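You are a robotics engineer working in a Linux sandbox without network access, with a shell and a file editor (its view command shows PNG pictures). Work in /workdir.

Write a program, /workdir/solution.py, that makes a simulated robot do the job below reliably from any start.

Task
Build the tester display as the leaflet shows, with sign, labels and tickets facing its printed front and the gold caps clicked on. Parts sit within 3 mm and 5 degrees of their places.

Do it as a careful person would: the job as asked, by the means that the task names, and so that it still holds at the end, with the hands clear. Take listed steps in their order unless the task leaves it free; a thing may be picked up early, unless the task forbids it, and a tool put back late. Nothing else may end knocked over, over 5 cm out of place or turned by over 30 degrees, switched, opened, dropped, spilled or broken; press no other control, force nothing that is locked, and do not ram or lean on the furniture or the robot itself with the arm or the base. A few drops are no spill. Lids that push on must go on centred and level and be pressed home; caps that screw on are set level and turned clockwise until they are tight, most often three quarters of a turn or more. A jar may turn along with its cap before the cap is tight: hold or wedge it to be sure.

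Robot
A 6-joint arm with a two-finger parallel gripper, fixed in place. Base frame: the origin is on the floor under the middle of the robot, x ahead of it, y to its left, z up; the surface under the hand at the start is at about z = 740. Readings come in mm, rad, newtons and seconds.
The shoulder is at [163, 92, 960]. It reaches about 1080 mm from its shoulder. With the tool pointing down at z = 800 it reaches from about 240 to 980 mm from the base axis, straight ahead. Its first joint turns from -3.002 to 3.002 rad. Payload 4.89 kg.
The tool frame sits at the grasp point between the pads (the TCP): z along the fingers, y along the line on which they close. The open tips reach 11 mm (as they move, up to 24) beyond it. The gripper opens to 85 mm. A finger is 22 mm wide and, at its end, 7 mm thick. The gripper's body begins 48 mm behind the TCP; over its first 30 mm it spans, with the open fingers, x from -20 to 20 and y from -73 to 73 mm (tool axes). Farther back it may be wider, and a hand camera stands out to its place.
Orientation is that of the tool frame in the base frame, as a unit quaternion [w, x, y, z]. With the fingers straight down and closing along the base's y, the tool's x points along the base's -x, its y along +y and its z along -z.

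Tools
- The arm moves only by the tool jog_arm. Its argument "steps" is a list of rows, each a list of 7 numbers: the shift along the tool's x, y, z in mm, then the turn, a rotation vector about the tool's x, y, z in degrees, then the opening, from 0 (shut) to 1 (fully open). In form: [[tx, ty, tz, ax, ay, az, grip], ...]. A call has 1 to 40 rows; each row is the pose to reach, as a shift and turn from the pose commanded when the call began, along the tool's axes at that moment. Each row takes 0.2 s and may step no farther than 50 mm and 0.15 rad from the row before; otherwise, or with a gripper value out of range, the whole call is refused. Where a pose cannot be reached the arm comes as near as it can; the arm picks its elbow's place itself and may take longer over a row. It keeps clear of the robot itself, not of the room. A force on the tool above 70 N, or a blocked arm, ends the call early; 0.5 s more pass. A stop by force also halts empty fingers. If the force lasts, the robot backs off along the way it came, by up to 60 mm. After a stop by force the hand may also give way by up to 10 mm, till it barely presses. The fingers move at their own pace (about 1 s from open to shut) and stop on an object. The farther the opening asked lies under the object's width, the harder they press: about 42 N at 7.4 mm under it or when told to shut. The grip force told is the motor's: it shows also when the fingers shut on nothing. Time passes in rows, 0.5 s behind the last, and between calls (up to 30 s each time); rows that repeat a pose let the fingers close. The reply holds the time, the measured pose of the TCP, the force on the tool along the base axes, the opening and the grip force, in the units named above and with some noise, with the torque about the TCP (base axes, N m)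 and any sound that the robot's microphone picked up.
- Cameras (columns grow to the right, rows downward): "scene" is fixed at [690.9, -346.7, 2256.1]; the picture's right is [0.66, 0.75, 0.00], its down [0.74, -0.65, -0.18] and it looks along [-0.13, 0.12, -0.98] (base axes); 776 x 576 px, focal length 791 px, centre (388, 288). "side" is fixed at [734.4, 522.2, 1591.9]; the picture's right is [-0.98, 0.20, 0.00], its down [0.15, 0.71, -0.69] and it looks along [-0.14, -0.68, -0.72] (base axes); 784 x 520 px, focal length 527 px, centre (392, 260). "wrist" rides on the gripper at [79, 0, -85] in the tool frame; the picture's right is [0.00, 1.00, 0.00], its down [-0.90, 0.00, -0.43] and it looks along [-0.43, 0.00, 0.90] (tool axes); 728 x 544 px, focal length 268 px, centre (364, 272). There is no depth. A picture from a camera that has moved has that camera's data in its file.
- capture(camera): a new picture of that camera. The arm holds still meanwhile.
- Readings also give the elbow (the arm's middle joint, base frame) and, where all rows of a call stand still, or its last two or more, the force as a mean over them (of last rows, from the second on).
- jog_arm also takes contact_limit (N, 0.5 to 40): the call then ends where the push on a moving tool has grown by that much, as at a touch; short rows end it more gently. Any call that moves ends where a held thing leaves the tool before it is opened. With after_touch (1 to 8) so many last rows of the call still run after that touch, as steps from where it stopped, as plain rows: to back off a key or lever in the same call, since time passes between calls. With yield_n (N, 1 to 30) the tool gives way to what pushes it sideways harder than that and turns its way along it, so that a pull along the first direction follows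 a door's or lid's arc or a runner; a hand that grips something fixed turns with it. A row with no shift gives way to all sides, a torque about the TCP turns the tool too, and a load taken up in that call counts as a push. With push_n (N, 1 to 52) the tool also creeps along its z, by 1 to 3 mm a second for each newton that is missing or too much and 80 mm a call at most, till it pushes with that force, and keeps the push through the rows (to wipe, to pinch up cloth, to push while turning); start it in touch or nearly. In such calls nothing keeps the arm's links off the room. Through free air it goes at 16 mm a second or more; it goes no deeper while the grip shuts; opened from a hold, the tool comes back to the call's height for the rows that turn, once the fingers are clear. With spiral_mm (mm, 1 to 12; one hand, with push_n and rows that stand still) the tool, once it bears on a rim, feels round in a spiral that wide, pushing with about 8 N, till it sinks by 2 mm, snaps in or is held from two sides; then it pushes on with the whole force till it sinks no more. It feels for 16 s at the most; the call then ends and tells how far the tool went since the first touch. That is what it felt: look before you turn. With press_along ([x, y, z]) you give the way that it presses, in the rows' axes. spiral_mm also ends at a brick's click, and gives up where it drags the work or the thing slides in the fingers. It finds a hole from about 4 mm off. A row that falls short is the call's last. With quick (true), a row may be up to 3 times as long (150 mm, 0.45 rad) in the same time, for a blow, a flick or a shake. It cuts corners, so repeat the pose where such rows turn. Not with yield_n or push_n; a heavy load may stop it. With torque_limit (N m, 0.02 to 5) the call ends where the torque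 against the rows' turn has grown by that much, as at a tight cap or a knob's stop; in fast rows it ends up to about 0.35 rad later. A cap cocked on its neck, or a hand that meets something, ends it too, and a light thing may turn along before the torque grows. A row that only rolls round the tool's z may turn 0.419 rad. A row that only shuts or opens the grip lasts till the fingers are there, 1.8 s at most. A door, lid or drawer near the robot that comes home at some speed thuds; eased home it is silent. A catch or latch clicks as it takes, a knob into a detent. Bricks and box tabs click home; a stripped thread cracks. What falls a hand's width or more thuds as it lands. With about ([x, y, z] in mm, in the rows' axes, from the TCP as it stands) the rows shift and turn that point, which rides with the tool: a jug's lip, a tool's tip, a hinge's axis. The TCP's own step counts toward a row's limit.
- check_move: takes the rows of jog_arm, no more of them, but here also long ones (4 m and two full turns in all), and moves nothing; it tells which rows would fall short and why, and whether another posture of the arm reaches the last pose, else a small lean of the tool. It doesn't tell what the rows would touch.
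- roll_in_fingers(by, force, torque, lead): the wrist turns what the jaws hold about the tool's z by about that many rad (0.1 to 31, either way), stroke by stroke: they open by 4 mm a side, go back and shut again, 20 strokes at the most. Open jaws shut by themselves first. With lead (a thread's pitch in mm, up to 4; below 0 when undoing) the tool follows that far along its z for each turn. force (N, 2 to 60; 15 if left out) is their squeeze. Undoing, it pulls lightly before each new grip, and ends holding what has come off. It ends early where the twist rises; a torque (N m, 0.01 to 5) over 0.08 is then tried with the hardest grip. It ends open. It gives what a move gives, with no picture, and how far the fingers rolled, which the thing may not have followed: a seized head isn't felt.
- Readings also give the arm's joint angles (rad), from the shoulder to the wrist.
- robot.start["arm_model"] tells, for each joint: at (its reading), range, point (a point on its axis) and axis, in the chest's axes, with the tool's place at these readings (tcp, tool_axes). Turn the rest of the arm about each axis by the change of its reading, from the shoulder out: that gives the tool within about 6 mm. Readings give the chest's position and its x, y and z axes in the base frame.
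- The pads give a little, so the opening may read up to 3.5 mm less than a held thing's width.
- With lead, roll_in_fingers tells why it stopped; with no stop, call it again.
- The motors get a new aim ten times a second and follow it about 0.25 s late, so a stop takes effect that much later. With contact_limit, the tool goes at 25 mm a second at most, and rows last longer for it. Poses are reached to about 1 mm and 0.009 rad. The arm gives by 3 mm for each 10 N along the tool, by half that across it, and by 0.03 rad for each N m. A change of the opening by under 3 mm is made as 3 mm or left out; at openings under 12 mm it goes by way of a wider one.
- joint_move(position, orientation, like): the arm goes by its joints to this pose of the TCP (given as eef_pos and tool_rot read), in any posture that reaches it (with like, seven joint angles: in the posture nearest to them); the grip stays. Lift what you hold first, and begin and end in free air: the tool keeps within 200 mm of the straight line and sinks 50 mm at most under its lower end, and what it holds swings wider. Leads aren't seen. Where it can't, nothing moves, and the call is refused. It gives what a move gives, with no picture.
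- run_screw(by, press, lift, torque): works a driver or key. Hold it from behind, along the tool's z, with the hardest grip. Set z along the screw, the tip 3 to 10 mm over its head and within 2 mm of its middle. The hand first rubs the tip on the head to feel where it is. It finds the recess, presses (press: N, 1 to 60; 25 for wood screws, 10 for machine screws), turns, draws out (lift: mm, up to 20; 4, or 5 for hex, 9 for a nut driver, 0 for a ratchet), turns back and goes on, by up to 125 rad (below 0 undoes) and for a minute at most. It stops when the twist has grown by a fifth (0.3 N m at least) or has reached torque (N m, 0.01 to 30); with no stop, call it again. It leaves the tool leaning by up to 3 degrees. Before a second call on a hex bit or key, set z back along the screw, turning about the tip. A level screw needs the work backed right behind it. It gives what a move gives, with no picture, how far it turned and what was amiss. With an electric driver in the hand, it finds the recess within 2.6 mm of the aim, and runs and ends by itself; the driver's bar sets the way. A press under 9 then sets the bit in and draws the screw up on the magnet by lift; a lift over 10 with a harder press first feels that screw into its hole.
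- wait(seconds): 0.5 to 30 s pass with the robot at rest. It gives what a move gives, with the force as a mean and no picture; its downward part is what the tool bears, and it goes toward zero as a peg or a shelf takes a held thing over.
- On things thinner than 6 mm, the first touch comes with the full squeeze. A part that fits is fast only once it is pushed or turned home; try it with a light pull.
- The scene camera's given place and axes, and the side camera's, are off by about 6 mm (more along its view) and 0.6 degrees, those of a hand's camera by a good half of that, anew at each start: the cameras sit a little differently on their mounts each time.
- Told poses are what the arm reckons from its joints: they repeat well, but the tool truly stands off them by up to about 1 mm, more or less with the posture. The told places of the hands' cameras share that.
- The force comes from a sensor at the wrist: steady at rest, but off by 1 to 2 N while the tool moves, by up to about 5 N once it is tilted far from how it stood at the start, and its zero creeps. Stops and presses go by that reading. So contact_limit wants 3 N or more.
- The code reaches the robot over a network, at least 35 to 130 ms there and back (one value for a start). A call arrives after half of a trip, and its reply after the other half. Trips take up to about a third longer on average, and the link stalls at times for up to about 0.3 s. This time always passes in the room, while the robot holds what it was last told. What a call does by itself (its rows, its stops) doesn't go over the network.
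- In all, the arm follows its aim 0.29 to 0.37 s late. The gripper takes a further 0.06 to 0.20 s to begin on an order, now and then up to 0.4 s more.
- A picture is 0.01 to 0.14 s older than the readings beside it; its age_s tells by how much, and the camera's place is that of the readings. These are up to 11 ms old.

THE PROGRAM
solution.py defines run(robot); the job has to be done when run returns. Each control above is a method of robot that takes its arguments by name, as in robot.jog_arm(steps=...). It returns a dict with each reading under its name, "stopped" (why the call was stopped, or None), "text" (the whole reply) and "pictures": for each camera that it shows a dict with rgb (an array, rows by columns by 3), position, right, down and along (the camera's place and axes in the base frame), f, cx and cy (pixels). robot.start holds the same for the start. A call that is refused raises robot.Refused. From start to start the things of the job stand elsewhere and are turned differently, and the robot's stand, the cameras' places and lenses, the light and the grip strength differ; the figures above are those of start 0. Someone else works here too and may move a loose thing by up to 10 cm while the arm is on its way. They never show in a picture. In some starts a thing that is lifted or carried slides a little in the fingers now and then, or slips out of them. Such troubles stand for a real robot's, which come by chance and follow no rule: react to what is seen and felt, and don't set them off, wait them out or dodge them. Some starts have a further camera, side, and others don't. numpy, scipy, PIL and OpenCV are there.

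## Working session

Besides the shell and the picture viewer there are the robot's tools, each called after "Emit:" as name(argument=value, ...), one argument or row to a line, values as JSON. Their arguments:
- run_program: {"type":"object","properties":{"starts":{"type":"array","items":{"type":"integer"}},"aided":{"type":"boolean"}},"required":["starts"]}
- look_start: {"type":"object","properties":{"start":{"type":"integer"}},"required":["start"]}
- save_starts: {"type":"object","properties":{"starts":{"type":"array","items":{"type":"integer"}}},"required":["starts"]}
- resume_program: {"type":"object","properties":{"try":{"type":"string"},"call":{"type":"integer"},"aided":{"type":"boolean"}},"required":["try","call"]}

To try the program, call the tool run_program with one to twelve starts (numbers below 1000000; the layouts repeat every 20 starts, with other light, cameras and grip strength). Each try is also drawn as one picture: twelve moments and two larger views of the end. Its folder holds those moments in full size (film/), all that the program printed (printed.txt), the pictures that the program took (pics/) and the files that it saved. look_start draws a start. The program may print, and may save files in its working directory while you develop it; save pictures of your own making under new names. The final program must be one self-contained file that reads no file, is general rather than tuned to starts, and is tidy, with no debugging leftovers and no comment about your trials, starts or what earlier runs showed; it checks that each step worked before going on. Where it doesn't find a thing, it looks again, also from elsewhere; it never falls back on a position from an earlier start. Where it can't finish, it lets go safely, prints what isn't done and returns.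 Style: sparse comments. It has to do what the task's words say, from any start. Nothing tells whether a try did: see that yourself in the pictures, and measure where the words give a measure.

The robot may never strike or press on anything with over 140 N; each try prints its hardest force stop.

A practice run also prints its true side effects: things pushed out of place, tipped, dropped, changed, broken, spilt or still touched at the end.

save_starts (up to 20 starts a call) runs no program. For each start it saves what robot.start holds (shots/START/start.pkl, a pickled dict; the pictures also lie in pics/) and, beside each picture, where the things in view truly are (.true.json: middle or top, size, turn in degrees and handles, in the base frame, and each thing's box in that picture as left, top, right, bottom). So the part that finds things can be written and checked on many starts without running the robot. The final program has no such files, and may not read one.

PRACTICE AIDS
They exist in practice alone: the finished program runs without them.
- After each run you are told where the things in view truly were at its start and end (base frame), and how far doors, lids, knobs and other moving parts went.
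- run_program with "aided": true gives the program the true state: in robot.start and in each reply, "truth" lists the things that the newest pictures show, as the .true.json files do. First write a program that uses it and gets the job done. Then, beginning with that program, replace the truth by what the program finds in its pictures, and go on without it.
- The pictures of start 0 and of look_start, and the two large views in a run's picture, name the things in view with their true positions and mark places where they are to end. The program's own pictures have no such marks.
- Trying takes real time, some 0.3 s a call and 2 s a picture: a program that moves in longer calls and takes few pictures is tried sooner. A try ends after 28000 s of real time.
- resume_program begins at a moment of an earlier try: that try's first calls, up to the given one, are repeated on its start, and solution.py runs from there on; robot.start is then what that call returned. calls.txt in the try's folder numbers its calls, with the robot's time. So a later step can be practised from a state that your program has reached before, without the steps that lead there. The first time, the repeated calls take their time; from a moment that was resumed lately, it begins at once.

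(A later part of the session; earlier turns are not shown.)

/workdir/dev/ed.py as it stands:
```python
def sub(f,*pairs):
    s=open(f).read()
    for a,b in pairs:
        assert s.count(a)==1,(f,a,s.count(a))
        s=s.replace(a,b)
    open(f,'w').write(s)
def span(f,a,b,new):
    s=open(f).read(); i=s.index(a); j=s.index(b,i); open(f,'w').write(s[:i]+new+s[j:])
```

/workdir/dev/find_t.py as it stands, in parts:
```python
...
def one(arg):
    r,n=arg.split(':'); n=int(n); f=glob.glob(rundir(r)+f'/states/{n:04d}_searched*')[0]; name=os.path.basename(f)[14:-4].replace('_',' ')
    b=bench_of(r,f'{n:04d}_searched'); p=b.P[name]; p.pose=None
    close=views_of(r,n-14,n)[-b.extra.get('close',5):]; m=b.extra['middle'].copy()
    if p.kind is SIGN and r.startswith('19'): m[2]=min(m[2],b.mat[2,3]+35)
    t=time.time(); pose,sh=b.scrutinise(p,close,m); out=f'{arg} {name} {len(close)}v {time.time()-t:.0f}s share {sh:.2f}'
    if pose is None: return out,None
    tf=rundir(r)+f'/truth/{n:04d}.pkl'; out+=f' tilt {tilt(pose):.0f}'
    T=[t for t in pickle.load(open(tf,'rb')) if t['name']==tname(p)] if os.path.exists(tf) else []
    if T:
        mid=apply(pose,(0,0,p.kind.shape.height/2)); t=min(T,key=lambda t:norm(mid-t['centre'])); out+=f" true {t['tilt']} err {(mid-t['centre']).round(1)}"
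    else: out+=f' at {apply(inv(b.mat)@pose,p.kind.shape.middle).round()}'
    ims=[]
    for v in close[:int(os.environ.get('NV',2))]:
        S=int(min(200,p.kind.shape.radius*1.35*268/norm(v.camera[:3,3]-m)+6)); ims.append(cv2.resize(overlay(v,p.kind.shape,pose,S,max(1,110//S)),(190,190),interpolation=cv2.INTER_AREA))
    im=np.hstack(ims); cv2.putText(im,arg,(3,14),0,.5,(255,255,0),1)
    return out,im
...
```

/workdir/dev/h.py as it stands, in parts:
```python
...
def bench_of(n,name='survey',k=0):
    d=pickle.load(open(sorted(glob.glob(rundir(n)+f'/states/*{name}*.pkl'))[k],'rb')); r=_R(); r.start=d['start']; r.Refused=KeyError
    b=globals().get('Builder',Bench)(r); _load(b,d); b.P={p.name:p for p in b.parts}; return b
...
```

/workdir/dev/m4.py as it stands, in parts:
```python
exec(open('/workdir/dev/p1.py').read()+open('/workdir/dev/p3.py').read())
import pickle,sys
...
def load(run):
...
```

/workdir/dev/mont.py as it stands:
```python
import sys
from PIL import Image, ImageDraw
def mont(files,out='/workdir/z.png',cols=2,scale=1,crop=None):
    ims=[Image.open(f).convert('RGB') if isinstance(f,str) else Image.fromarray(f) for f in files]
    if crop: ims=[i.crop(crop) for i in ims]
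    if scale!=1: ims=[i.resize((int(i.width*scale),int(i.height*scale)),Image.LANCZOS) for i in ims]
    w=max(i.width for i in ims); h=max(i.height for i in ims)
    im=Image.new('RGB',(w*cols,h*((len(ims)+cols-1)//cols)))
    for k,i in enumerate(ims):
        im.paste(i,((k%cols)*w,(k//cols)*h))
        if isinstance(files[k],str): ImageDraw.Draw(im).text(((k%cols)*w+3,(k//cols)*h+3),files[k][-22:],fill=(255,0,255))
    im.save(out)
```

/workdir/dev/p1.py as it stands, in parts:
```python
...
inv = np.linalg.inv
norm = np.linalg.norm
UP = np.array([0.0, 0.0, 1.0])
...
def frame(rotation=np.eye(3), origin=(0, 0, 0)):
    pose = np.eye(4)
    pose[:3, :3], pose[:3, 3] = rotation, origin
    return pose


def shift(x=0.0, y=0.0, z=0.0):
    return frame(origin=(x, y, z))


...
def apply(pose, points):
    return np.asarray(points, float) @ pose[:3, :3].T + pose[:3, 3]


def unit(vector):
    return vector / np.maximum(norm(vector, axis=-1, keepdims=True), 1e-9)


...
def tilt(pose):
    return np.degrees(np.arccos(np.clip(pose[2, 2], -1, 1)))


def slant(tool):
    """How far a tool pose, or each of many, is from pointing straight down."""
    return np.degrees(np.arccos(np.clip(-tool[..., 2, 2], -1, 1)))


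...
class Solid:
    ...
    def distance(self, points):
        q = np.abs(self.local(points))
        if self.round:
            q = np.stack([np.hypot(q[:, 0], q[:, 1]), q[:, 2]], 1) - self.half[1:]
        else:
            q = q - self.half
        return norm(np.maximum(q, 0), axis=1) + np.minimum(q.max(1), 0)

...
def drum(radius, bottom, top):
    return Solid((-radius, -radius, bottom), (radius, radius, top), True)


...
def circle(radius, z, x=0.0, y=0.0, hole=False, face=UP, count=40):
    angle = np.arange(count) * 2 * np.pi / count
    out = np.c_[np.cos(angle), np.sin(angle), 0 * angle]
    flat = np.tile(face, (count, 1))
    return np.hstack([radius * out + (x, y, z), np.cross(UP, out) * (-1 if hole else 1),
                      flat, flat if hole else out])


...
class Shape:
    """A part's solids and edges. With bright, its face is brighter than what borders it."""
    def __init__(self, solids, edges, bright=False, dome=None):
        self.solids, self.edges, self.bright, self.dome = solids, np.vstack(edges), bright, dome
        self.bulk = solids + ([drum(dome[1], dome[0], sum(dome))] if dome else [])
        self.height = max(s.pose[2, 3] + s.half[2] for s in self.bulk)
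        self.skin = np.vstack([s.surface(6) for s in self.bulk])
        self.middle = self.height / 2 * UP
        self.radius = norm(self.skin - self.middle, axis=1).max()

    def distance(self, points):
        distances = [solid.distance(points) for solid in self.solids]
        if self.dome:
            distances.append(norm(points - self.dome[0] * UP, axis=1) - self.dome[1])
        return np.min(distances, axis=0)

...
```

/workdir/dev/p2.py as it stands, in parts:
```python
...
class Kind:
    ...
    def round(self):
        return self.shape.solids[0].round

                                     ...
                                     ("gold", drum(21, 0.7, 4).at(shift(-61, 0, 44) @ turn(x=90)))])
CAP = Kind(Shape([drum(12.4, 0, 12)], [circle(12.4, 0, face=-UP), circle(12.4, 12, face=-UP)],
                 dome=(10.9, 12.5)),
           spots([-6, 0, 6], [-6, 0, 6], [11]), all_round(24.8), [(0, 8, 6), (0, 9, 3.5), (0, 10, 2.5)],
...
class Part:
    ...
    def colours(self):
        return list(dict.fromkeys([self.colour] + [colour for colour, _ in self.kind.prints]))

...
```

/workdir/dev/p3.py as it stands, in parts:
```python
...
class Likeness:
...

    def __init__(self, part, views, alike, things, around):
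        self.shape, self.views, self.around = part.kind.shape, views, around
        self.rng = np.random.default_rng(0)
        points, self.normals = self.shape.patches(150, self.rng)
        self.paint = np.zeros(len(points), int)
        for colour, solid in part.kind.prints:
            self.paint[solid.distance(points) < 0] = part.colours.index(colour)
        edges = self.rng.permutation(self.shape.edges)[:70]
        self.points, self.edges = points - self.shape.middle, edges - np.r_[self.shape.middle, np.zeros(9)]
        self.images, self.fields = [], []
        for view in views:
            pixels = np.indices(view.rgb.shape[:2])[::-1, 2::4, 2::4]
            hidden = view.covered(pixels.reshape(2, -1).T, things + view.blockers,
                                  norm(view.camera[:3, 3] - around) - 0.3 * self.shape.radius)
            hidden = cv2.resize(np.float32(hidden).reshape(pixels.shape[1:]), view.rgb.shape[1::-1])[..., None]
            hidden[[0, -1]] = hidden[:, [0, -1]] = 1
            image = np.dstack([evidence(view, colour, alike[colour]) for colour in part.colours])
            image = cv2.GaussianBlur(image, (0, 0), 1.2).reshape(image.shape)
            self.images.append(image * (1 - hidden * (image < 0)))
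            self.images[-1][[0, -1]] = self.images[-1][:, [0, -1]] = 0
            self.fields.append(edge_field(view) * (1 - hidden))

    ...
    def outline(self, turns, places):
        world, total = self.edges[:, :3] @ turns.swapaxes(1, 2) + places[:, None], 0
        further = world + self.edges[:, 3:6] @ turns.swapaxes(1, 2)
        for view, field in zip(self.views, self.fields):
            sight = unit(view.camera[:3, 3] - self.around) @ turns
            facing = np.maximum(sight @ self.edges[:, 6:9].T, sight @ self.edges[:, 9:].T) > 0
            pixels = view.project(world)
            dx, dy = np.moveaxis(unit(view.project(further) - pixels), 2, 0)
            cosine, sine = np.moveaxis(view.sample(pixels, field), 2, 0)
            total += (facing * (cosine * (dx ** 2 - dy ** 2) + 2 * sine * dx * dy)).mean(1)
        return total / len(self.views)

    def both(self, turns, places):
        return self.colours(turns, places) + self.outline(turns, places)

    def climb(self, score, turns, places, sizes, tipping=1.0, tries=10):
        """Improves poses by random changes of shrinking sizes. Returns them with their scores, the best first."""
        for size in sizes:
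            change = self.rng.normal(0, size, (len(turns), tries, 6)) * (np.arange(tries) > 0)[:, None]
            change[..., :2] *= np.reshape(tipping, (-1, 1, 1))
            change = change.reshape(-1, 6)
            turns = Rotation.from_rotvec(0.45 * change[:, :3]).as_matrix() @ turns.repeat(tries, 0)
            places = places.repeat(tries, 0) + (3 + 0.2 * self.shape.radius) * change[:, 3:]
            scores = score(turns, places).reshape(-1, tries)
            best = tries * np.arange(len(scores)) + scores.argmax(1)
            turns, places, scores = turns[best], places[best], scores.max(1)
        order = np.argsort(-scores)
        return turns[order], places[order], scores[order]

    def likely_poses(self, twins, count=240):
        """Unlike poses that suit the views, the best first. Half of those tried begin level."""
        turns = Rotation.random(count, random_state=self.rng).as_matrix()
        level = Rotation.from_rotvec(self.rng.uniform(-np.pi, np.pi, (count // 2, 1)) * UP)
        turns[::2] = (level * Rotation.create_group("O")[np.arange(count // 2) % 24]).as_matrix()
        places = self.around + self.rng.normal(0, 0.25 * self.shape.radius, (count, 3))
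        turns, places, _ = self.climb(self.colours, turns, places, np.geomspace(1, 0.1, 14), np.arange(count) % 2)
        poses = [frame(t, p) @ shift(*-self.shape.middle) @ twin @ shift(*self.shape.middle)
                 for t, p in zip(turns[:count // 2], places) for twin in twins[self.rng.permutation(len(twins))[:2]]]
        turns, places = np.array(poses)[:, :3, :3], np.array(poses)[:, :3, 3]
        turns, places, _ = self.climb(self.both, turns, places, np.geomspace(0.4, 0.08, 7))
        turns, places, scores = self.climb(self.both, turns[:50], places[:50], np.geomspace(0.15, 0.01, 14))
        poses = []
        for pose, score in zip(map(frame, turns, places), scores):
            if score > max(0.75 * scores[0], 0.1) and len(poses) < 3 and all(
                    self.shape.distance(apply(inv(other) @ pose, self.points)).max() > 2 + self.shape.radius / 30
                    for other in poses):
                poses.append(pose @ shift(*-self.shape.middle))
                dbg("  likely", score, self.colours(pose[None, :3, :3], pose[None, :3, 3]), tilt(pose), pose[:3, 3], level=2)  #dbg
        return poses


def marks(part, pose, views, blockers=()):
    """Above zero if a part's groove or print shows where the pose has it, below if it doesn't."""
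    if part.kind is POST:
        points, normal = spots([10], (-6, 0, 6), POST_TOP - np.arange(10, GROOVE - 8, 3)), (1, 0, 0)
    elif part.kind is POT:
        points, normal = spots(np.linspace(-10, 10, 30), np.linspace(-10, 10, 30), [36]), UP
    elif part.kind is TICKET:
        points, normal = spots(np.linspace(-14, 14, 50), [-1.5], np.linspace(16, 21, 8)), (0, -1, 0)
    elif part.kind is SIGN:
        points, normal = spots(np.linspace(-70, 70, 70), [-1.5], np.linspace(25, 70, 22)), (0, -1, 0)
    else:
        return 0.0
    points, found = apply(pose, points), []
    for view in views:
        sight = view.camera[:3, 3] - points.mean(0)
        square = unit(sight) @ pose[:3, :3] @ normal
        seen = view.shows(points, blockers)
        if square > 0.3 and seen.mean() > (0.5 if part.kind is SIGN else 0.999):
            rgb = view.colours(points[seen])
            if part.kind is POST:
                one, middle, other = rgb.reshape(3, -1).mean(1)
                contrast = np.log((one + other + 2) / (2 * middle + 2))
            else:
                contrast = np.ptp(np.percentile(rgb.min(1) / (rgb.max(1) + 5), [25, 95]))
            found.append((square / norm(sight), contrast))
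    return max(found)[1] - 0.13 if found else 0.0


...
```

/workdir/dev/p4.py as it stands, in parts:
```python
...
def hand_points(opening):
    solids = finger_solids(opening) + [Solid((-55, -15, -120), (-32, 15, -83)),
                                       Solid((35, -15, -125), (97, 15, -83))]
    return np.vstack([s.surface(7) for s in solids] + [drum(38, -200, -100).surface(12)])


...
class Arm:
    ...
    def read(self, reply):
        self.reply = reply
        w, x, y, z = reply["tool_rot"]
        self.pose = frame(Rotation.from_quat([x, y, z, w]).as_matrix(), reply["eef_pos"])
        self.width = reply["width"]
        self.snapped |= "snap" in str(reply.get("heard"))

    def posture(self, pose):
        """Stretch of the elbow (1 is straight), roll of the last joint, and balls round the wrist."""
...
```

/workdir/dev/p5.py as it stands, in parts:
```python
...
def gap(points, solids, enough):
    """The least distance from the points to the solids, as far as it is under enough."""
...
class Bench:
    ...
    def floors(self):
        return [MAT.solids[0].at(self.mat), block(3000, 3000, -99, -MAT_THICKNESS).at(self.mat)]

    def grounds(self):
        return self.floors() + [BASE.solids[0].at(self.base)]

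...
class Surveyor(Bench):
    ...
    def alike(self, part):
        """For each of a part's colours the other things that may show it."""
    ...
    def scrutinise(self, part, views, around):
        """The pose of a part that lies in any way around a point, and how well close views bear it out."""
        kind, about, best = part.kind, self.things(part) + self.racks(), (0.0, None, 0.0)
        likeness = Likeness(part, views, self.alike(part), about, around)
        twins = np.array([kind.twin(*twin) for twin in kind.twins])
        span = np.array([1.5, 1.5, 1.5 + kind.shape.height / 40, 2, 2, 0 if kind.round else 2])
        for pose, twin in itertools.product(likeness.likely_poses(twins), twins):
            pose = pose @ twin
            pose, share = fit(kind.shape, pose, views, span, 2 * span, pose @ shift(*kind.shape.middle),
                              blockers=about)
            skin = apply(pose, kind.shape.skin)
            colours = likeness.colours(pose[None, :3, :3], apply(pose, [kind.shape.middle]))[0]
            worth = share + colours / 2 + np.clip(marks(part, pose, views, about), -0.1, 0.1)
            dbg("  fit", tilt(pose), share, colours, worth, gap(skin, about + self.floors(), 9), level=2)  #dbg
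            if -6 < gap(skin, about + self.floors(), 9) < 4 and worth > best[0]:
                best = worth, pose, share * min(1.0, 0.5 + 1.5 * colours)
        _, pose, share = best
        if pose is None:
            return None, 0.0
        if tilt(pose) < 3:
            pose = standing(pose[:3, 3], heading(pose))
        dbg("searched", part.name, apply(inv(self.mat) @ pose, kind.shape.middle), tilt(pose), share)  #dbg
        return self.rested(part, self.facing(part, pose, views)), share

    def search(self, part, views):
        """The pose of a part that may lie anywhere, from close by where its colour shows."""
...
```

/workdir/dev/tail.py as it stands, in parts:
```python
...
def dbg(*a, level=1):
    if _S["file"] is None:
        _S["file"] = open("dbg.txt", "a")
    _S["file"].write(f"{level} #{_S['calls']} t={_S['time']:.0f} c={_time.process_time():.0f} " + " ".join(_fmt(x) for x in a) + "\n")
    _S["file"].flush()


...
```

View /tmp/a.png

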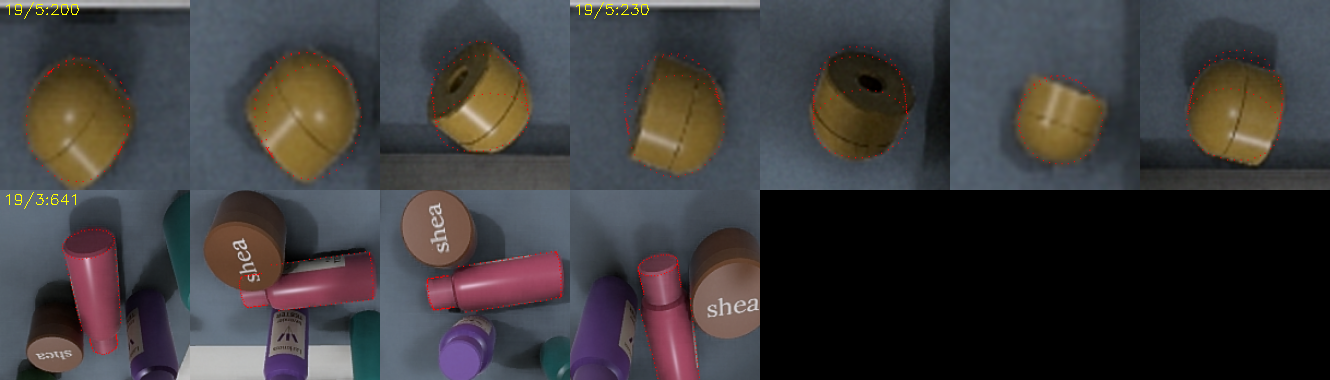

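```bash
cd /workdir; cat > /tmp/e.py <<'EOF'
exec(open('/workdir/dev/ed.py').read())
P2,P3,P5='/workdir/dev/p2.py','/workdir/dev/p3.py','/workdir/dev/p5.py'
sub(P3,("(facing * (cosine * (dx ** 2 - dy ** 2) + 2 * sine * dx * dy)).mean(1)","(facing * (cosine * (dx ** 2 - dy ** 2) + 2 * sine * dx * dy - 0.4)).mean(1)"),
("""    def both(self, turns, places):
        return self.colours(turns, places) + self.outline(turns, places)
""","""    def whole(self, turns, places):
        world = (self.points[:50] @ turns.swapaxes(1, 2) + places[:, None]).reshape(-1, 3)
        air = np.min([solid.distance(world) for solid in self.grounds], axis=0).reshape(len(turns), -1).min(1)
        return self.colours(turns, places) + self.outline(turns, places) + np.minimum(air + 0.5, 0) / 15
"""),
("self.climb(self.both, turns, places,","self.climb(self.whole, turns, places,"),
("self.climb(self.both, turns[:50]","self.climb(self.whole, turns[:50]"),
("""alike, things, around):
        self.shape, self.views, self.around = part.kind.shape, views, around""","""alike, things, grounds, around):
        self.shape, self.views, self.grounds, self.around = part.kind.shape, views, grounds, around"""))
sub(P5,("self.alike(part), about, around)","self.alike(part), about, self.grounds(), around)"))
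EOF
python3 /tmp/e.py; export OMP_NUM_THREADS=1 OPENBLAS_NUM_THREADS=1; L=2 NV=4 python3 dev/find_t.py 19/5:200 19/5:230 19/5:554 19/5:840 18/21:395 19/5:609 19/5:895 | cut -c1-150 | head -70
```

```text
  likely 0.75 [0.74] 89.77 [ 552.16 -553.23  760.63]
  likely 0.73 [0.66] 157.39 [ 550.77 -557.22  758.96]
  likely 0.73 [0.65] 158.54 [ 553.32 -556.89  759.  ]
  fit 88.56 0.81 0.73 1.17 -0.52
  fit 156.87 0.58 0.67 0.91 -4.21
  fit 157.17 0.61 0.59 0.90 -4.24
searched right cap [157.08  86.04  12.  ] 88.56 0.81
19/5:200 right cap 3v 2s share 0.81 tilt 89 at [157.  86.  13.]
  likely 0.57 [0.53] 27.30 [ 517.   -520.59  765.04]
  likely 0.56 [0.62] 86.72 [ 516.73 -524.53  761.33]
  likely 0.53 [0.52] 51.62 [ 512.87 -518.29  764.41]
  fit 27.85 0.46 0.50 0.71 -2.13
  fit 88.15 0.73 0.62 1.03 -0.51
  fit 54.34 0.56 0.50 0.80 -0.84
searched right cap [161.77  40.2   12.13] 88.15 0.73
19/5:230 right cap 4v 3s share 0.73 tilt 88 at [162.  40.  13.]
  likely 0.62 [0.52] 164.96 [ 655.15 -456.72  785.74]
  likely 0.58 [0.52] 144.82 [ 656.22 -458.65  785.7 ]
  likely 0.55 [0.45] 148.57 [ 657.55 -455.79  785.33]
  fit 165.14 0.58 0.51 0.83 -6.16
  fit 149.49 0.66 0.50 0.92 -6.27
  fit 151.08 0.56 0.42 0.77 -8.92
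19/5:554 right cap 4v 3s share 0.00
  likely 0.73 [0.61] 160.73 [ 698.81 -464.82  785.37]
  likely 0.69 [0.58] 148.73 [ 700.24 -466.26  785.51]
  likely 0.69 [0.66] 124.50 [ 699.06 -467.22  786.22]
  fit 161.04 0.61 0.56 0.89 -4.07
  fit 153.11 0.70 0.56 0.98 -5.64
  fit 120.10 0.83 0.66 1.16 -5.18
searched right cap [ -7.69 129.18  37.47] 120.10 0.83
19/5:840 right cap 5v 3s share 0.83 tilt 120 at [ -8. 129.  37.]
  likely 0.68 [0.7] 92.69 [681.95 -17.72 760.99]
  likely 0.59 [0.58] 27.00 [684.87 -21.69 764.41]
  likely 0.58 [0.64] 67.50 [685.63 -21.03 763.05]
  fit 90.31 0.69 0.70 1.04 -0.35
  fit 27.73 0.38 0.58 0.66 -2.08
  fit 63.08 0.48 0.65 0.80 -2.71
searched right cap [-214.32 -100.63   12.12] 90.31 0.69
18/21:395 right cap 5v 3s share 0.69 tilt 90 at [-214. -101.   12.]
  likely 0.48 [0.46] 161.99 [ 669.79 -457.74  785.78]
  likely 0.47 [0.44] 170.47 [ 670.43 -457.05  786.03]
  likely 0.47 [0.42] 38.79 [ 669.55 -453.93  791.81]
  fit 162.46 0.57 0.47 0.81 -5.35
  fit 167.89 0.51 0.46 0.73 -4.38
  fit 34.18 0.63 0.38 0.82 2.49
searched right cap [ 3.68 98.57 45.05] 34.18 0.63
19/5:609 right cap 5v 3s share 0.63 tilt 34 at [ 4. 99. 45.]
  likely 0.56 [0.48] 174.02 [ 704.63 -466.12  786.23]
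  likely 0.51 [0.48] 152.56 [ 703.95 -467.82  785.39]
  likely 0.50 [0.51] 129.79 [ 703.67 -469.59  785.26]
  fit 177.69 0.55 0.47 0.78 -4.89
  fit 154.19 0.68 0.46 0.91 -5.42
  fit 130.83 0.67 0.50 0.92 -7.16
searched right cap [-10.13 133.09  36.69] 154.19 0.68
19/5:895 right cap 5v 3s share 0.68 tilt 154 at [-10. 133.  37.]Traceback (most recent call last):
  File "/workdir/dev/find_t.py", line 31, in <module>
    rows+=[rows[0]*0]*(-len(rows)%C); cv2.imwrite('/tmp/a.png',np.vstack([np.hstack(rows[i:i+C]) for i in range(0,len(rows),C)])[...,::-1])
                                                               ~~~~~~~~~^^^^^^^^^^^^^^^^^^^^^^^^^^^^^^^^^^^^^^^^^^^^^^^^^^^^^^^^
    return _nx.concatenate(arrs, 0, dtype=dtype, casting=casting)
           ~~~~~~~~~~~~~~~^^^^^^^^^^^^^^^^^^^^^^^^^^^^^^^^^^^^^^^
ValueError: all the input array dimensions except for the concatenation axis must match exactly, but along dimension 1, the array at index 0 has size 1330 and the array at index 1 has size 1520
```

View /tmp/a.png

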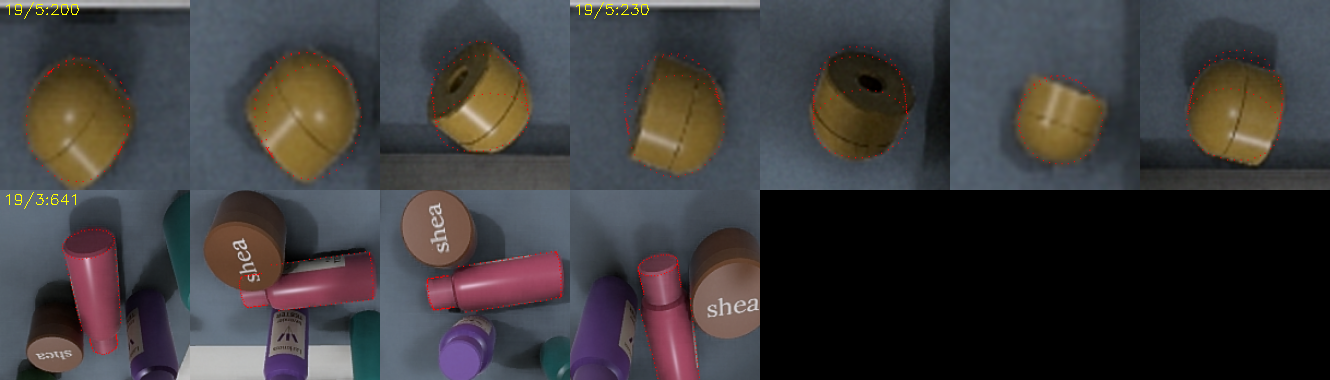

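```bash
cd /workdir; cat > /tmp/e.py <<'EOF'
exec(open('/workdir/dev/ed.py').read())
P2,P3,P5='/workdir/dev/p2.py','/workdir/dev/p3.py','/workdir/dev/p5.py'
span(P3,"    def climb(self","def marks(",'''    def climb(self, score, poses, sizes, tipping, tries=10):
        """Improves poses by random changes of shrinking sizes. Returns them with their scores, the best first."""
        turns, places = poses[:, :3, :3], poses[:, :3, 3]
        for size in sizes:
            change = self.rng.normal(0, size, (len(turns), tries, 6)) * (np.arange(tries) > 0)[:, None]
            change = change.reshape(-1, 6) * (tipping, tipping, 1, 1, 1, 1)
            turns = Rotation.from_rotvec(0.45 * change[:, :3]).as_matrix() @ turns.repeat(tries, 0)
            places = places.repeat(tries, 0) + (3 + 0.2 * self.shape.radius) * change[:, 3:]
            scores = score(turns, places).reshape(-1, tries)
            best = tries * np.arange(len(scores)) + scores.argmax(1)
            turns, places, scores = turns[best], places[best], scores.max(1)
        order = np.argsort(-scores)
        return np.array(list(map(frame, turns[order], places[order]))), scores[order]

    def likely_poses(self, twins, tipping, count=120):
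        """Up to two unlike poses that suit the views: level ones or, with tipping, any."""
        turns = Rotation.random(count, random_state=self.rng)
        if not tipping:
            turns = Rotation.from_rotvec(self.rng.uniform(-np.pi, np.pi, (count, 1)) * UP)
            turns *= Rotation.create_group("O")[np.arange(count) % 24]
        places = self.around + self.rng.normal(0, 0.25 * self.shape.radius, (count, 3))
        poses = np.array(list(map(frame, turns.as_matrix(), places)))
        poses, _ = self.climb(self.colours, poses, np.geomspace(1, 0.1, 14), tipping)
        twins = shift(*-self.shape.middle) @ twins @ shift(*self.shape.middle)
        poses = poses[:count // 2].repeat(2, 0) @ twins[np.arange(count) % len(twins)]
        poses, _ = self.climb(self.whole, poses, np.geomspace(0.4, 0.08, 7), tipping)
        poses, scores = self.climb(self.whole, poses[:count // 4], np.geomspace(0.15, 0.01, 14), tipping)
        found = []
        for pose in poses[scores > max(0.8 * scores[0], 0.1)]:
            if len(found) < 2 and all(self.shape.distance(apply(inv(other) @ pose, self.points)).max()
                                      > 2 + self.shape.radius / 30 for other in found):
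                found.append(pose @ shift(*-self.shape.middle))
                dbg("  likely", tipping, self.whole(pose[None, :3, :3], pose[None, :3, 3]), tilt(pose), pose[:3, 3], level=2)  #dbg
        return found


''')
sub(P5,("""        for pose, twin in itertools.product(likeness.likely_poses(twins), twins):
""","""        guesses = [(pose, tipping) for tipping in (0, 1) for pose in likeness.likely_poses(twins, tipping)]
        for (pose, tipping), twin in itertools.product(guesses, twins):
"""),
("worth = share + colours / 2 + np.clip(marks(part, pose, views, about), -0.1, 0.1)",
 "worth = share + colours / 2 + np.clip(marks(part, pose, views, about), -0.1, 0.1) - 0.04 * tipping"),
("if -6 < gap(skin, about + self.floors(), 9) < 4 and","if -5.5 < gap(skin, about + self.floors(), 9) < 4 and"))
sub(P2,("""CAP = Kind(Shape([drum(12.4, 0, 12)], [circle(12.4, 0, face=-UP), circle(12.4, 12, face=-UP)],
                 dome=(10.9, 12.5)),""","""CAP = Kind(Shape([drum(12.4, 0, 12)], [circle(12.4, 0, face=-UP), circle(12.4, 12, face=-UP),
                                       circle(3.3, 0, hole=True, face=-UP, count=12)], dome=(10.9, 12.5)),"""))
sub('/workdir/dev/find_t.py',("for v in close[:int(os.environ.get('NV',2))]:","for v in (close*2)[:int(os.environ.get('NV',2))]:"))
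EOF
python3 /tmp/e.py; export OMP_NUM_THREADS=1 OPENBLAS_NUM_THREADS=1; L=2 NV=4 python3 dev/find_t.py 19/5:200 19/5:230 19/5:554 19/5:840 18/21:395 19/5:609 19/5:895 | cut -c1-150 | head -70
```

```text
  likely 0 [0.73] 90.00 [ 552.2  -553.4   761.59]
  likely 1 [0.75] 89.89 [ 552.16 -553.2   760.56]
  likely 1 [0.7] 155.09 [ 550.7  -556.84  758.89]
  fit 89.20 0.77 0.74 1.14 -0.26
  fit 89.07 0.74 0.73 1.07 -0.36
  fit 156.28 0.60 0.67 0.89 -4.18
searched right cap [157.06  86.04  12.07] 89.20 0.77
19/5:200 right cap 3v 2s share 0.77 tilt 89 at [157.  86.  12.]
  likely 0 [0.5] 90.00 [ 516.15 -524.25  761.59]
  likely 0 [0.48] 180.00 [ 515.57 -522.39  760.39]
  likely 1 [0.58] 86.44 [ 516.71 -524.58  761.29]
  likely 1 [0.51] 156.57 [ 513.86 -522.22  758.81]
  fit 89.30 0.69 0.56 0.97 0.07
  fit 178.44 0.42 0.53 0.69 -1.89
  fit 88.39 0.70 0.62 0.97 -0.39
  fit 158.98 0.52 0.58 0.77 -4.46
searched right cap [161.78  40.22  12.37] 89.30 0.69
19/5:230 right cap 4v 3s share 0.69 tilt 89 at [162.  40.  12.]
  likely 0 [0.56] 180.00 [ 655.99 -455.78  786.41]
  likely 1 [0.59] 165.60 [ 655.12 -456.9   785.94]
  likely 1 [0.5] 92.96 [ 654.14 -455.79  786.18]
  fit 175.80 0.50 0.48 0.74 -4.66
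  fit 164.65 0.57 0.52 0.79 -5.84
  fit 91.20 0.57 0.55 0.80 0.73
searched right cap [15.88 89.79 39.31] 91.20 0.57
19/5:554 right cap 4v 3s share 0.57 tilt 91 at [16. 90. 39.]
  likely 0 [0.68] 180.00 [ 699.45 -463.89  786.45]
  likely 1 [0.72] 122.84 [ 698.99 -467.32  785.74]
  likely 1 [0.65] 161.72 [ 700.2  -463.46  785.23]
  fit 174.60 0.57 0.56 0.85 -4.22
  fit 120.94 0.81 0.66 1.10 -5.30
  fit 160.26 0.62 0.57 0.87 -9.94
searched right cap [ -7.58 129.27  37.47] 120.94 0.81
19/5:840 right cap 5v 3s share 0.81 tilt 121 at [ -8. 129.  37.]
  likely 0 [0.68] 90.00 [681.81 -17.27 761.45]
  likely 1 [0.71] 92.07 [681.76 -17.55 761.01]
  likely 1 [0.59] 31.46 [685.55 -16.79 763.1 ]
  fit 89.05 0.74 0.69 1.08 -0.13
  fit 89.34 0.74 0.70 1.05 -0.25
  fit 30.48 0.44 0.51 0.65 -3.12
searched right cap [-214.32 -100.94   12.22] 89.05 0.74
18/21:395 right cap 5v 3s share 0.74 tilt 89 at [-214. -101.   12.]
  likely 0 [0.45] 180.00 [ 670.82 -456.76  786.32]
  likely 1 [0.46] 157.50 [ 669.4  -457.55  784.9 ]
  likely 1 [0.44] 156.15 [ 672.3  -456.78  784.75]
  fit 179.57 0.50 0.42 0.71 -1.12
  fit 159.92 0.52 0.45 0.70 -5.78
  fit 158.56 0.61 0.36 0.74 -9.04
searched right cap [  5.47 102.15  36.59] 179.57 0.50
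19/5:609 right cap 5v 4s share 0.50 tilt 180 at [  5. 102.  38.]
  likely 0 [0.51] 0.00 [ 705.43 -467.44  787.18]
  likely 0 [0.51] 180.00 [ 704.9  -466.18  786.53]
  likely 1 [0.51] 121.19 [ 703.34 -468.84  786.11]
  likely 1 [0.51] 44.63 [ 708.77 -467.26  789.62]
  fit 9.56 0.61 0.43 0.83 1.35
  fit 177.06 0.51 0.46 0.75 -5.24
  fit 119.95 0.83 0.52 1.05 -4.83
  fit 45.57 0.48 0.53 0.71 -4.65
searched right cap [ -9.39 133.09  37.79] 119.95 0.83
19/5:895 right cap 5v 4s share 0.83 tilt 120 at [ -9. 133.  38.]
```

View /tmp/a.png

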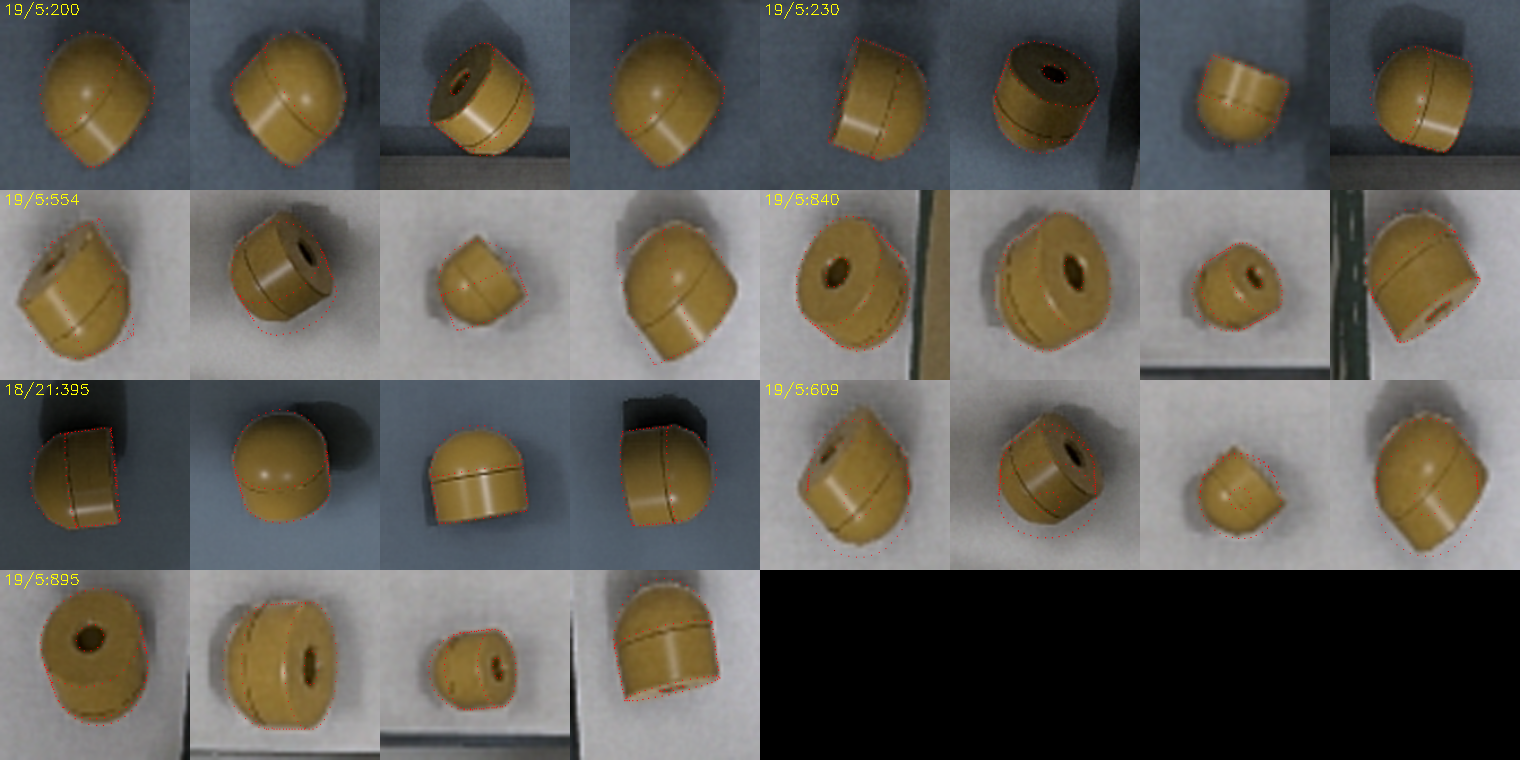

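```bash
cd /workdir; cat > /tmp/e.py <<'EOF'
exec(open('/workdir/dev/ed.py').read())
P1,P2,P3,P5=('/workdir/dev/p%d.py'%i for i in (1,2,3,5))
sub(P1,("""        self.middle = self.height / 2 * UP
""","""        if dome:
            over = self.skin[:, 2] > dome[0]
            self.skin[over] = dome[0] * UP + dome[1] * unit(self.skin[over] - dome[0] * UP)
        self.middle = self.height / 2 * UP
"""))
sub(P2,("circle(12.4, 12, face=-UP),","circle(12.4, 12, face=0 * UP),"))
sub(P3,("Up to two unlike poses that suit","A few unlike poses that suit"),
("""        for pose in poses[scores > max(0.8 * scores[0], 0.1)]:
            if len(found) < 2 and all(self.shape.distance(apply(inv(other) @ pose, self.points)).max()
                                      > 2 + self.shape.radius / 30 for other in found):
""","""        for pose in poses[scores > max(0.75 * scores[0], 0.1)]:
            apart = [self.shape.distance(apply(inv(other) @ pose, self.points)).max() for other in found]
            if len(found) < max(2, 5 / len(twins)) and min(apart, default=99) > 1 + self.shape.radius / 25:
"""))
sub(P5,("""        span = np.array([1.5, 1.5, 1.5 + kind.shape.height / 40, 2, 2, 0 if kind.round else 2])
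""","""        swing = 180 / kind.shape.radius
        span = np.array([1.5, 1.5, 1.5 + kind.shape.height / 40, swing, swing, 0 if kind.round else 2])
"""),("if -5.5 < gap(skin","if -4.5 < gap(skin"))
EOF
python3 /tmp/e.py; export OMP_NUM_THREADS=1 OPENBLAS_NUM_THREADS=1; python3 dev/find_t.py 19/5:609 19/5:895 true false | cut -c1-150 | head -70
```

```text
19/5:609 right cap 5v 4s share 0.83 tilt 89 at [  7. 104.  38.]
19/5:895 right cap 5v 4s share 0.85 tilt 119 at [ -9. 133.  38.]
18/0:71 left post 5v 12s share 0.81 tilt 94 true 94 err [-0.7 -0.3 -0.6]
18/21:395 right cap 5v 5s share 0.73 tilt 88 at [-214. -101.   13.]
18/7:232 right support 5v 7s share 0.84 tilt 90 true 90 err [1.3 0.  0. ]
18/7:605 green ticket 5v 6s share 0.89 tilt 90 true 90 err [0.5 0.1 0.8]
19/1:69 left post 5v 12s share 0.87 tilt 82 true 82 err [1.  1.3 0.3]
19/1:156 sign 5v 14s share 0.80 tilt 109 true 108 err [1.  1.3 0.6]
19/1:1408 right support 5v 5s share 0.66 tilt 80 true 80 err [ 0.1  1.  -0.5]
19/1:1627 green pot 5v 4s share 0.85 tilt 0 true 0 err [ 0.8  0.8 -0.2]
19/1:1811 green ticket 5v 6s share 0.94 tilt 90 true 90 err [1.1 0.5 0.3]
19/2:120 sign 5v 13s share 0.78 tilt 110 true 108 err [0.3 1.7 0.8]
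19/3:117 sign 5v 12s share 0.83 tilt 90 true 90 err [-0.1 -0.3  1.1]
19/3:300 sign 5v 9s share 0.00
19/3:641 pink tester 4v 6s share 0.76 tilt 90 true 90 err [0.1 0.4 0. ]
19/3:1752 brown ticket 5v 6s share 0.97 tilt 90 true 90 err [-0.6  0.5  0.8]
19/3:1815 brown ticket 5v 5s share 0.80 tilt 11 true 12 err [ 0.4 -0.1 -0.3]
19/4:118 right post 5v 14s share 0.90 tilt 94 true 94 err [ 0.6  0.6 -0.1]
19/4:274 left support 5v 5s share 0.80 tilt 90 true 90 err [-0.5  1.   0.1]
19/5:200 right cap 3v 3s share 0.78 tilt 88 at [157.  86.  13.]
19/5:554 right cap 4v 4s share 0.84 tilt 88 at [17. 93. 39.]
19/5:840 right cap 5v 4s share 0.80 tilt 121 at [ -8. 129.  38.]
19/5:1701 steel cup 4v 7s share 0.86 tilt 90 at [ 95. -65.  21.]
19/6:115 sign 5v 13s share 0.84 tilt 90 true 90 err [ 0.6 -0.3  0.8]
19/6:147 sign 5v 12s share 0.81 tilt 90 true 90 err [ 0.5 -0.5  0.7]
19/5:230 right cap 4v 4s share 0.70 tilt 89 at [162.  40.  12.]
19/1:618 left cap 5v 3s share 0.00
19/1:673 left cap 5v 5s share 0.00
19/1:837 left cap 5v 3s share 0.00
19/5:282 right cap 5v 3s share 0.00
19/5:390 right cap 5v 3s share 0.00
19/5:1419 steel cup 5v 12s share 0.21 tilt 89 at [-83. 168.  43.]
19/5:1430 steel cup 5v 12s share 0.15 tilt 88 at [-476.  -49.   12.]
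19/5:1491 steel cup 5v 12s share 0.18 tilt 173 at [ -72. -180.   16.]
19/5:1500 steel cup 4v 9s share 0.12 tilt 174 at [ 228. -167.   29.]
19/5:1803 steel cup 5v 11s share 0.12 tilt 172 at [-135. -183.   16.]
19/5:1850 steel cup 4v 9s share 0.16 tilt 171 at [  73. -180.   16.]
19/4:88 right post 5v 8s share 0.47 tilt 0 true 0 err [-57.8  28.8  18.8]
```

```bash
cd /workdir
grep -A7 -E '^1 #(1812|1813|1877) .*drag' runs/019_start1/dbg.txt | cut -c1-220 | head -12; grep -A7 -E '^1 #(642|643) .*drag' runs/019_start3/dbg.txt | cut -c1-220 | head -9; grep -A8 -E '^1 #(201|202) .*drag' runs/019_start5/dbg.txt | cut -c1-220 | head -9; grep -E '^#(1816|1817) ' runs/019_start1/texts.txt | cut -c1-600;  grep -E '^#(953|1393) ' runs/019_start3/texts.txt | cut -c1-900; grep -E '^. #(953|1393) ' runs/019_start3/dbg.txt | cut -c1-200
```

```text
1 #1812 t=4543 c=804 drag [-34.47  28.93   0.  ]
2 #1813 t=4546 c=804   jog 1 {} [ 0.02  0.06 -0.12  0.04 -0.07 -0.03] [-0.10 -0.60 -1.20] 0.00 21.50 None 
2 #1813 t=4546 c=804  travel 0.12 85 39 [ 66.83 -44.68  49.  ] [18.00 8.06]
2 #1814 t=4555 c=804   jog 39 {} [ 0.37  0.25  0.44  0.15  0.06 -0.36] [-0.10 0.00 -1.30] 0.00 22.00 None 
2 #1815 t=4557 c=804   jog 6 {'contact_limit': 3} [-0.22  0.25 -0.    0.11  0.05 -0.27] [0.50 -0.20 -1.20] 0.00 30.00 stopped in row 6: the force on the tool changed by as much as was asked; the commanded pos 
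2 #1816 t=4560 c=804   jog 12 {'push_n': 4, 'press_along': [-0.0002716305897733864, 0.000653137654478721, 0.9999997498139827]} [-2.34 -0.07  2.9   0.04 -0.42 -0.27] [3.50 -3.00 6.00] 0.00 21.80 None 
2 #1817 t=4561 c=804   jog 3 {} [-0.08 -0.06  5.8   0.22  0.   -0.27] [0.60 -0.30 -1.40] 0.00 21.80 None 
2 #1818 t=4563 c=804   jog 3 {'contact_limit': 10} [ 0.21 -0.13  0.4  -0.    0.    0.  ] [0.50 -0.30 -1.60] 0.00 21.10 None 
--
1 #1877 t=4719 c=826 drag [-34.47  28.93   0.  ]
2 #1878 t=4722 c=826   jog 1 {} [-0.03  0.14  0.1   0.04 -0.19 -0.15] [0.30 -0.40 -0.50] 0.00 31.20 None 
2 #1878 t=4722 c=826  travel 0.12 85 39 [ 66.98 -45.79  49.  ] [18.00 9.32]
1 #642 t=1747 c=407 drag [22.5  38.97  0.  ]
2 #643 t=1753 c=407   jog 1 {} [ 0.1   0.17 -0.19  0.13 -0.04  0.09] [0.30 -0.50 0.60] 0.00 23.80 None 
2 #643 t=1753 c=407  travel 0.12 85 31 [248.34  85.73  75.59] [18.00 9.64]
2 #644 t=1760 c=407   jog 31 {} [ 0.31 -0.09  0.36  0.15  0.06 -0.01] [0.40 0.20 0.10] 0.00 24.30 None 
2 #645 t=1762 c=407   jog 6 {'contact_limit': 3} [ 0.23 -0.07  0.   -0.08 -0.12 -0.  ] [0.20 0.00 1.10] 0.00 21.90 stopped in row 6: the force on the tool changed by as much as was asked; the commanded pos 
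2 #646 t=1765 c=407   jog 12 {'push_n': 4, 'press_along': [-0.00027034589365043275, 0.0006532036958550936, 0.9999997501189835]} [-0.88  0.09 -1.7   0.15 -0.46 -0.  ] [-0.40 -1.30 8.40] 0.00 24.20 None 
2 #647 t=1767 c=407   jog 3 {} [ 0.11  0.52  1.8  -0.08 -0.12 -0.  ] [0.40 -0.10 0.70] 0.00 24.00 None 
2 #648 t=1769 c=407   jog 3 {'contact_limit': 10} [-0.28  0.03 -0.1  -0.    0.   -0.  ] [-0.10 0.00 0.30] 0.00 24.20 None 
1 #201 t=392 c=68 drag [-34.47 -28.93   0.  ]
2 #202 t=397 c=68   jog 1 {} [-0.09 -0.06 -0.43  0.15  0.   -0.17] [-0.40 -0.40 1.00] 0.00 27.30 None 
2 #202 t=397 c=68  travel 0.12 85 31 [157.08  86.18  70.71] [18.00 18.00]
2 #203 t=404 c=68   jog 31 {} [-0.19  0.39 -0.75 -0.26 -0.02 -0.12] [-0.20 -0.10 -0.20] 0.00 26.60 None 
2 #204 t=406 c=68   jog 6 {'contact_limit': 3} [ 0.21  0.5   0.   -0.19 -0.01 -0.09] [0.00 0.20 0.80] 0.00 27.30 stopped in row 6: the force on the tool changed by as much as was asked; the commanded pos 
2 #205 t=409 c=68   jog 12 {'push_n': 4, 'press_along': [7.914413523496286e-05, -0.001115396287473956, 0.9999993748134685]} [ 0.18 -0.14  3.9  -0.19 -0.01 -0.09] [0.10 0.20 -0.30] 0.00 27.00 None 
2 #206 t=411 c=68   jog 3 {} [ 0.18 -0.42  3.3  -0.13 -0.16 -0.09] [-0.20 0.00 -0.70] 0.00 27.40 None 
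2 #207 t=413 c=68   jog 4 {'contact_limit': 10} [-0.14  1.    0.   -0.06  0.15  0.  ] [-0.10 0.10 -0.30] 0.00 27.20 None 
2 #208 t=415 c=68   jog 1 {} [-0.    0.86  0.1  -0.06  0.15  0.  ] [0.00 0.10 -0.40] 85.20 0.00 None 
#1816 time: 4559.7
#1817 time: 4560.9
#953 time: 2704.1
#1393 time: 4075.6
2 #953 t=2704 c=618   jog 20 {} [-5.18  6.53  3.45  5.29 -0.01  9.06] [2.90 -0.30 1.20] 85.10 0.10 None 
1 #953 t=2704 c=618 TROUBLE a move fell short
2 #1393 t=4076 c=934   jog 36 {} [ -15.49  -14.22   10.27  -55.22   -2.49 -111.66] [2.40 -0.80 0.30] 85.10 0.10 None 
```

```bash
cd /workdir; for n in 953 1393; do grep -A14 -E "^#$n " runs/019_start3/texts.txt | sed '/^#'$((n+1))' /,$d' | cut -c1-420; grep -E "^. #($((n-1))|$((n-2))) .*travel" runs/019_start3/dbg.txt | cut -c1-200; done; grep -c "fell short" runs/01[5-9]*/dbg.txt | grep -v ':0'; python3 - <<'EOF'
import pickle,numpy as np
d=pickle.load(open('/workdir/shots/0/start.pkl','rb')); print(np.round(d['arm_model']['range'],2).tolist())
EOF
```

```text
#953 time: 2704.1
eef_pos: [163.8, -443.5, 939.0]
tool_rot: [0.229, 0.45, 0.855, -0.121]
force: [2.9, -0.3, 1.2]
moment: [0.13, 0.42, -0.16]
width: 85.1
grip_force: 0.1
joint angles: [-1.866, -0.152, 0.0, 2.466, 2.662, 1.171, -0.826]
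elbow: [84.9, 59.0, 1379.9]
out of reach, approached as far as the arm can: row 17 (row 17: the arm would meet the robot's body; short by 5.0 mm and 0.087 rad)
joints allow a turn about the tool's z of: [3.84, -2.094]
chest position: [0.1, -0.1, 960.1]
chest axes: [[1.0, 0.0, 0.0], [0.0, 1.0, 0.0], [0.0, 0.0, 1.0]]
2 #952 t=2700 c=618  travel 0.12 85 20 [ 410.   -171.7   190.12] [18.00 18.00]
#1393 time: 4075.6
eef_pos: [166.5, -428.6, 957.1]
tool_rot: [0.246, -0.001, 0.969, 0.0]
force: [2.4, -0.8, 0.3]
moment: [0.09, 0.36, 0.08]
width: 85.1
grip_force: 0.1
joint angles: [-1.909, -0.072, 0.0, 2.168, 1.916, 1.103, -1.957]
elbow: [77.1, 25.7, 1384.1]
out of reach, approached as far as the arm can: row 18 (row 18: the arm would meet the robot's body; short by 1.0 mm and 0.122 rad)
joints allow a turn about the tool's z of: [4.887, -1.047]
chest position: [0.1, -0.1, 960.1]
chest axes: [[1.0, 0.0, 0.0], [0.0, 1.0, 0.0], [0.0, 0.0, 1.0]]
2 #1392 t=4071 c=933  travel 0.12 85 65 [ 350.63 -153.03  213.9 ] [18.00 18.00]
runs/018_start21/dbg.txt:2
runs/018_start28/dbg.txt:6
runs/019_start3/dbg.txt:3
runs/019_start5/dbg.txt:2
[[-2.97, 2.97], [-1.66, 1.95], [0.0, 0.0], [0.03, 2.86], [-1.15, 4.76], [-2.97, 2.97], [-3.05, 3.05]]
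```

```bash
cd /workdir; cat > dev/self_t.py <<'EOF'
exec(open('dev/h.py').read())
import re
H=hand_points(85)
def dist(arm,pose):
    st,roll,balls=arm.posture(pose); el=unit(balls[7]-balls[6]); fore=balls[4]+np.arange(0,400,25)[:,None]*el
    P=apply(pose,H[H[:,2]>-130]); d=norm(P[:,None]-fore,axis=2); i,j=np.unravel_index(d.argmin(),d.shape)
    return d.min(),H[H[:,2]>-130][i].round(),j*25,round(st,2)
ok=[]
for d in sorted(glob.glob('runs/01[89]_*')):
    r=f"{int(d[5:8])}/{d.split('start')[1]}"; arm=bench_of(r,'before_left_post').arm
    for blk in open(d+'/texts.txt').read().split('\n#'):
        m=re.search(r'eef_pos: (.*)\ntool_rot: (.*)',blk)
        if not m: continue
        w,x,y,z=eval(m[2]); pose=frame(Rotation.from_quat([x,y,z,w]).as_matrix(),eval(m[1]))
        why=re.search(r'out of reach.*',blk); q=re.search(r'joint angles: (.*)',blk)[1]
        if why: print(r,blk[:5],*dist(arm,pose),q,why[0][50:130])
        elif slant(pose)>15: ok.append((*dist(arm,pose),r,blk[:5],q))
ok.sort(key=lambda o:o[0])
for o in ok[:60:5]: print('ok',*o)
EOF
python3 dev/self_t.py | cut -c1-210 | head -50
```

```text
19/3 953 t 180.14562012481278 [  97.   -9. -125.] 0 0.33 [-1.866, -0.152, 0.0, 2.466, 2.662, 1.171, -0.826] w 17 (row 17: the arm would meet the robot's body; short by 5.0 mm and 0.087 rad
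19/3 1393  215.33587206618722 [  15.   35. -122.] 0 0.47 [-1.909, -0.072, 0.0, 2.168, 1.916, 1.103, -1.957] w 18 (row 18: the arm would meet the robot's body; short by 1.0 mm and 0.122 rad
19/3 1394  215.33221325901047 [  15.   35. -122.] 0 0.47 [-1.909, -0.072, 0.0, 2.166, 1.916, 1.105, -1.957] w 1 (row 1: the arm would meet the robot's body; short by 1.0 mm and 0.122 rad)
19/3 1395  215.3246838080244 [  15.   35. -122.] 0 0.47 [-1.909, -0.079, 0.0, 2.159, 1.901, 1.105, -1.957] w 1 (row 1: the arm would meet the robot's body; short by 6.0 mm and 0.0 rad)
19/3 2051  184.02780027050383 [  97.    9. -125.] 0 0.36 [-1.887, -0.297, 0.0, 2.409, 2.409, 1.133, -0.955] w 19 (row 19: the arm would meet the robot's body; short by 4.0 mm and 0.07 rad)
19/5 2490  214.72489403818875 [  15.   35. -122.] 0 0.63 [-1.902, 0.414, 0.0, 1.778, 2.002, 1.112, -1.986] w 17 (row 17: the arm would meet the robot's body; short by 0.0 mm and 0.052 rad
19/5 2491  214.7257659354479 [  15.   35. -122.] 0 0.63 [-1.902, 0.414, 0.0, 1.778, 2.0, 1.112, -1.986] w 1 (row 1: the arm would meet the robot's body; short by 0.0 mm and 0.122 rad)
19/5 2492  214.7257659354479 [  15.   35. -122.] 0 0.63 [-1.902, 0.414, 0.0, 1.778, 2.0, 1.112, -1.986] w 1 (row 1: the arm would meet the robot's body; short by 15.0 mm and 0.0 rad)
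ok 77.04548995528572 [  97.   15. -125.] 0 0.67 19/3 198 t [-0.244, 0.895, 0.0, 1.674, 3.231, 2.077, -1.094]
ok 77.97554923285595 [  97.   15. -125.] 0 0.67 19/3 196 t [-0.248, 0.894, 0.0, 1.674, 3.217, 2.068, -1.091]
ok 96.63166339285803 [ -55.  -15. -120.] 0 0.99 18/28 78 ti [-0.494, 1.114, 0.0, 0.283, 1.155, 2.243, 1.943]
ok 96.97129447494788 [ -55.  -15. -120.] 0 0.98 18/28 71 ti [-0.496, 1.084, 0.0, 0.414, 1.262, 2.239, 1.939]
ok 97.48283921852021 [ -55.  -15. -120.] 0 0.98 19/6 67 ti [-0.499, 1.08, 0.0, 0.421, 1.271, 2.232, 1.941]
ok 97.96545612195418 [ -55.  -15. -120.] 0 0.99 19/6 71 ti [-0.499, 1.114, 0.0, 0.281, 1.159, 2.229, 1.937]
ok 99.9371313897605 [ -55.  -15. -120.] 0 0.92 18/28 63 ti [-0.44, 0.841, 0.0, 0.796, 1.557, 2.26, 1.703]
ok 113.40169675358086 [ -55.  -15. -120.] 0 0.96 19/5 2471  [-0.508, 0.89, 0.0, 0.581, 1.318, 2.075, 1.887]
ok 113.44644268457326 [ -55.  -15. -120.] 0 0.95 19/5 1703  [-0.503, 0.876, 0.0, 0.606, 1.328, 2.073, 1.89]
ok 113.64382415101322 [ -55.  -15. -120.] 0 0.47 19/3 1993  [-0.559, -0.035, 0.0, 2.168, 2.007, 2.079, 1.829]
ok 113.72301735584958 [ -55.  -15. -120.] 0 0.57 19/1 2061  [-0.527, 0.405, 0.0, 1.92, 2.18, 2.075, 1.864]
ok 113.80102446642796 [ -55.  -15. -120.] 0 0.9 19/5 686 t [-0.34, 0.897, 0.0, 0.881, 1.627, 2.072, 1.874]
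```

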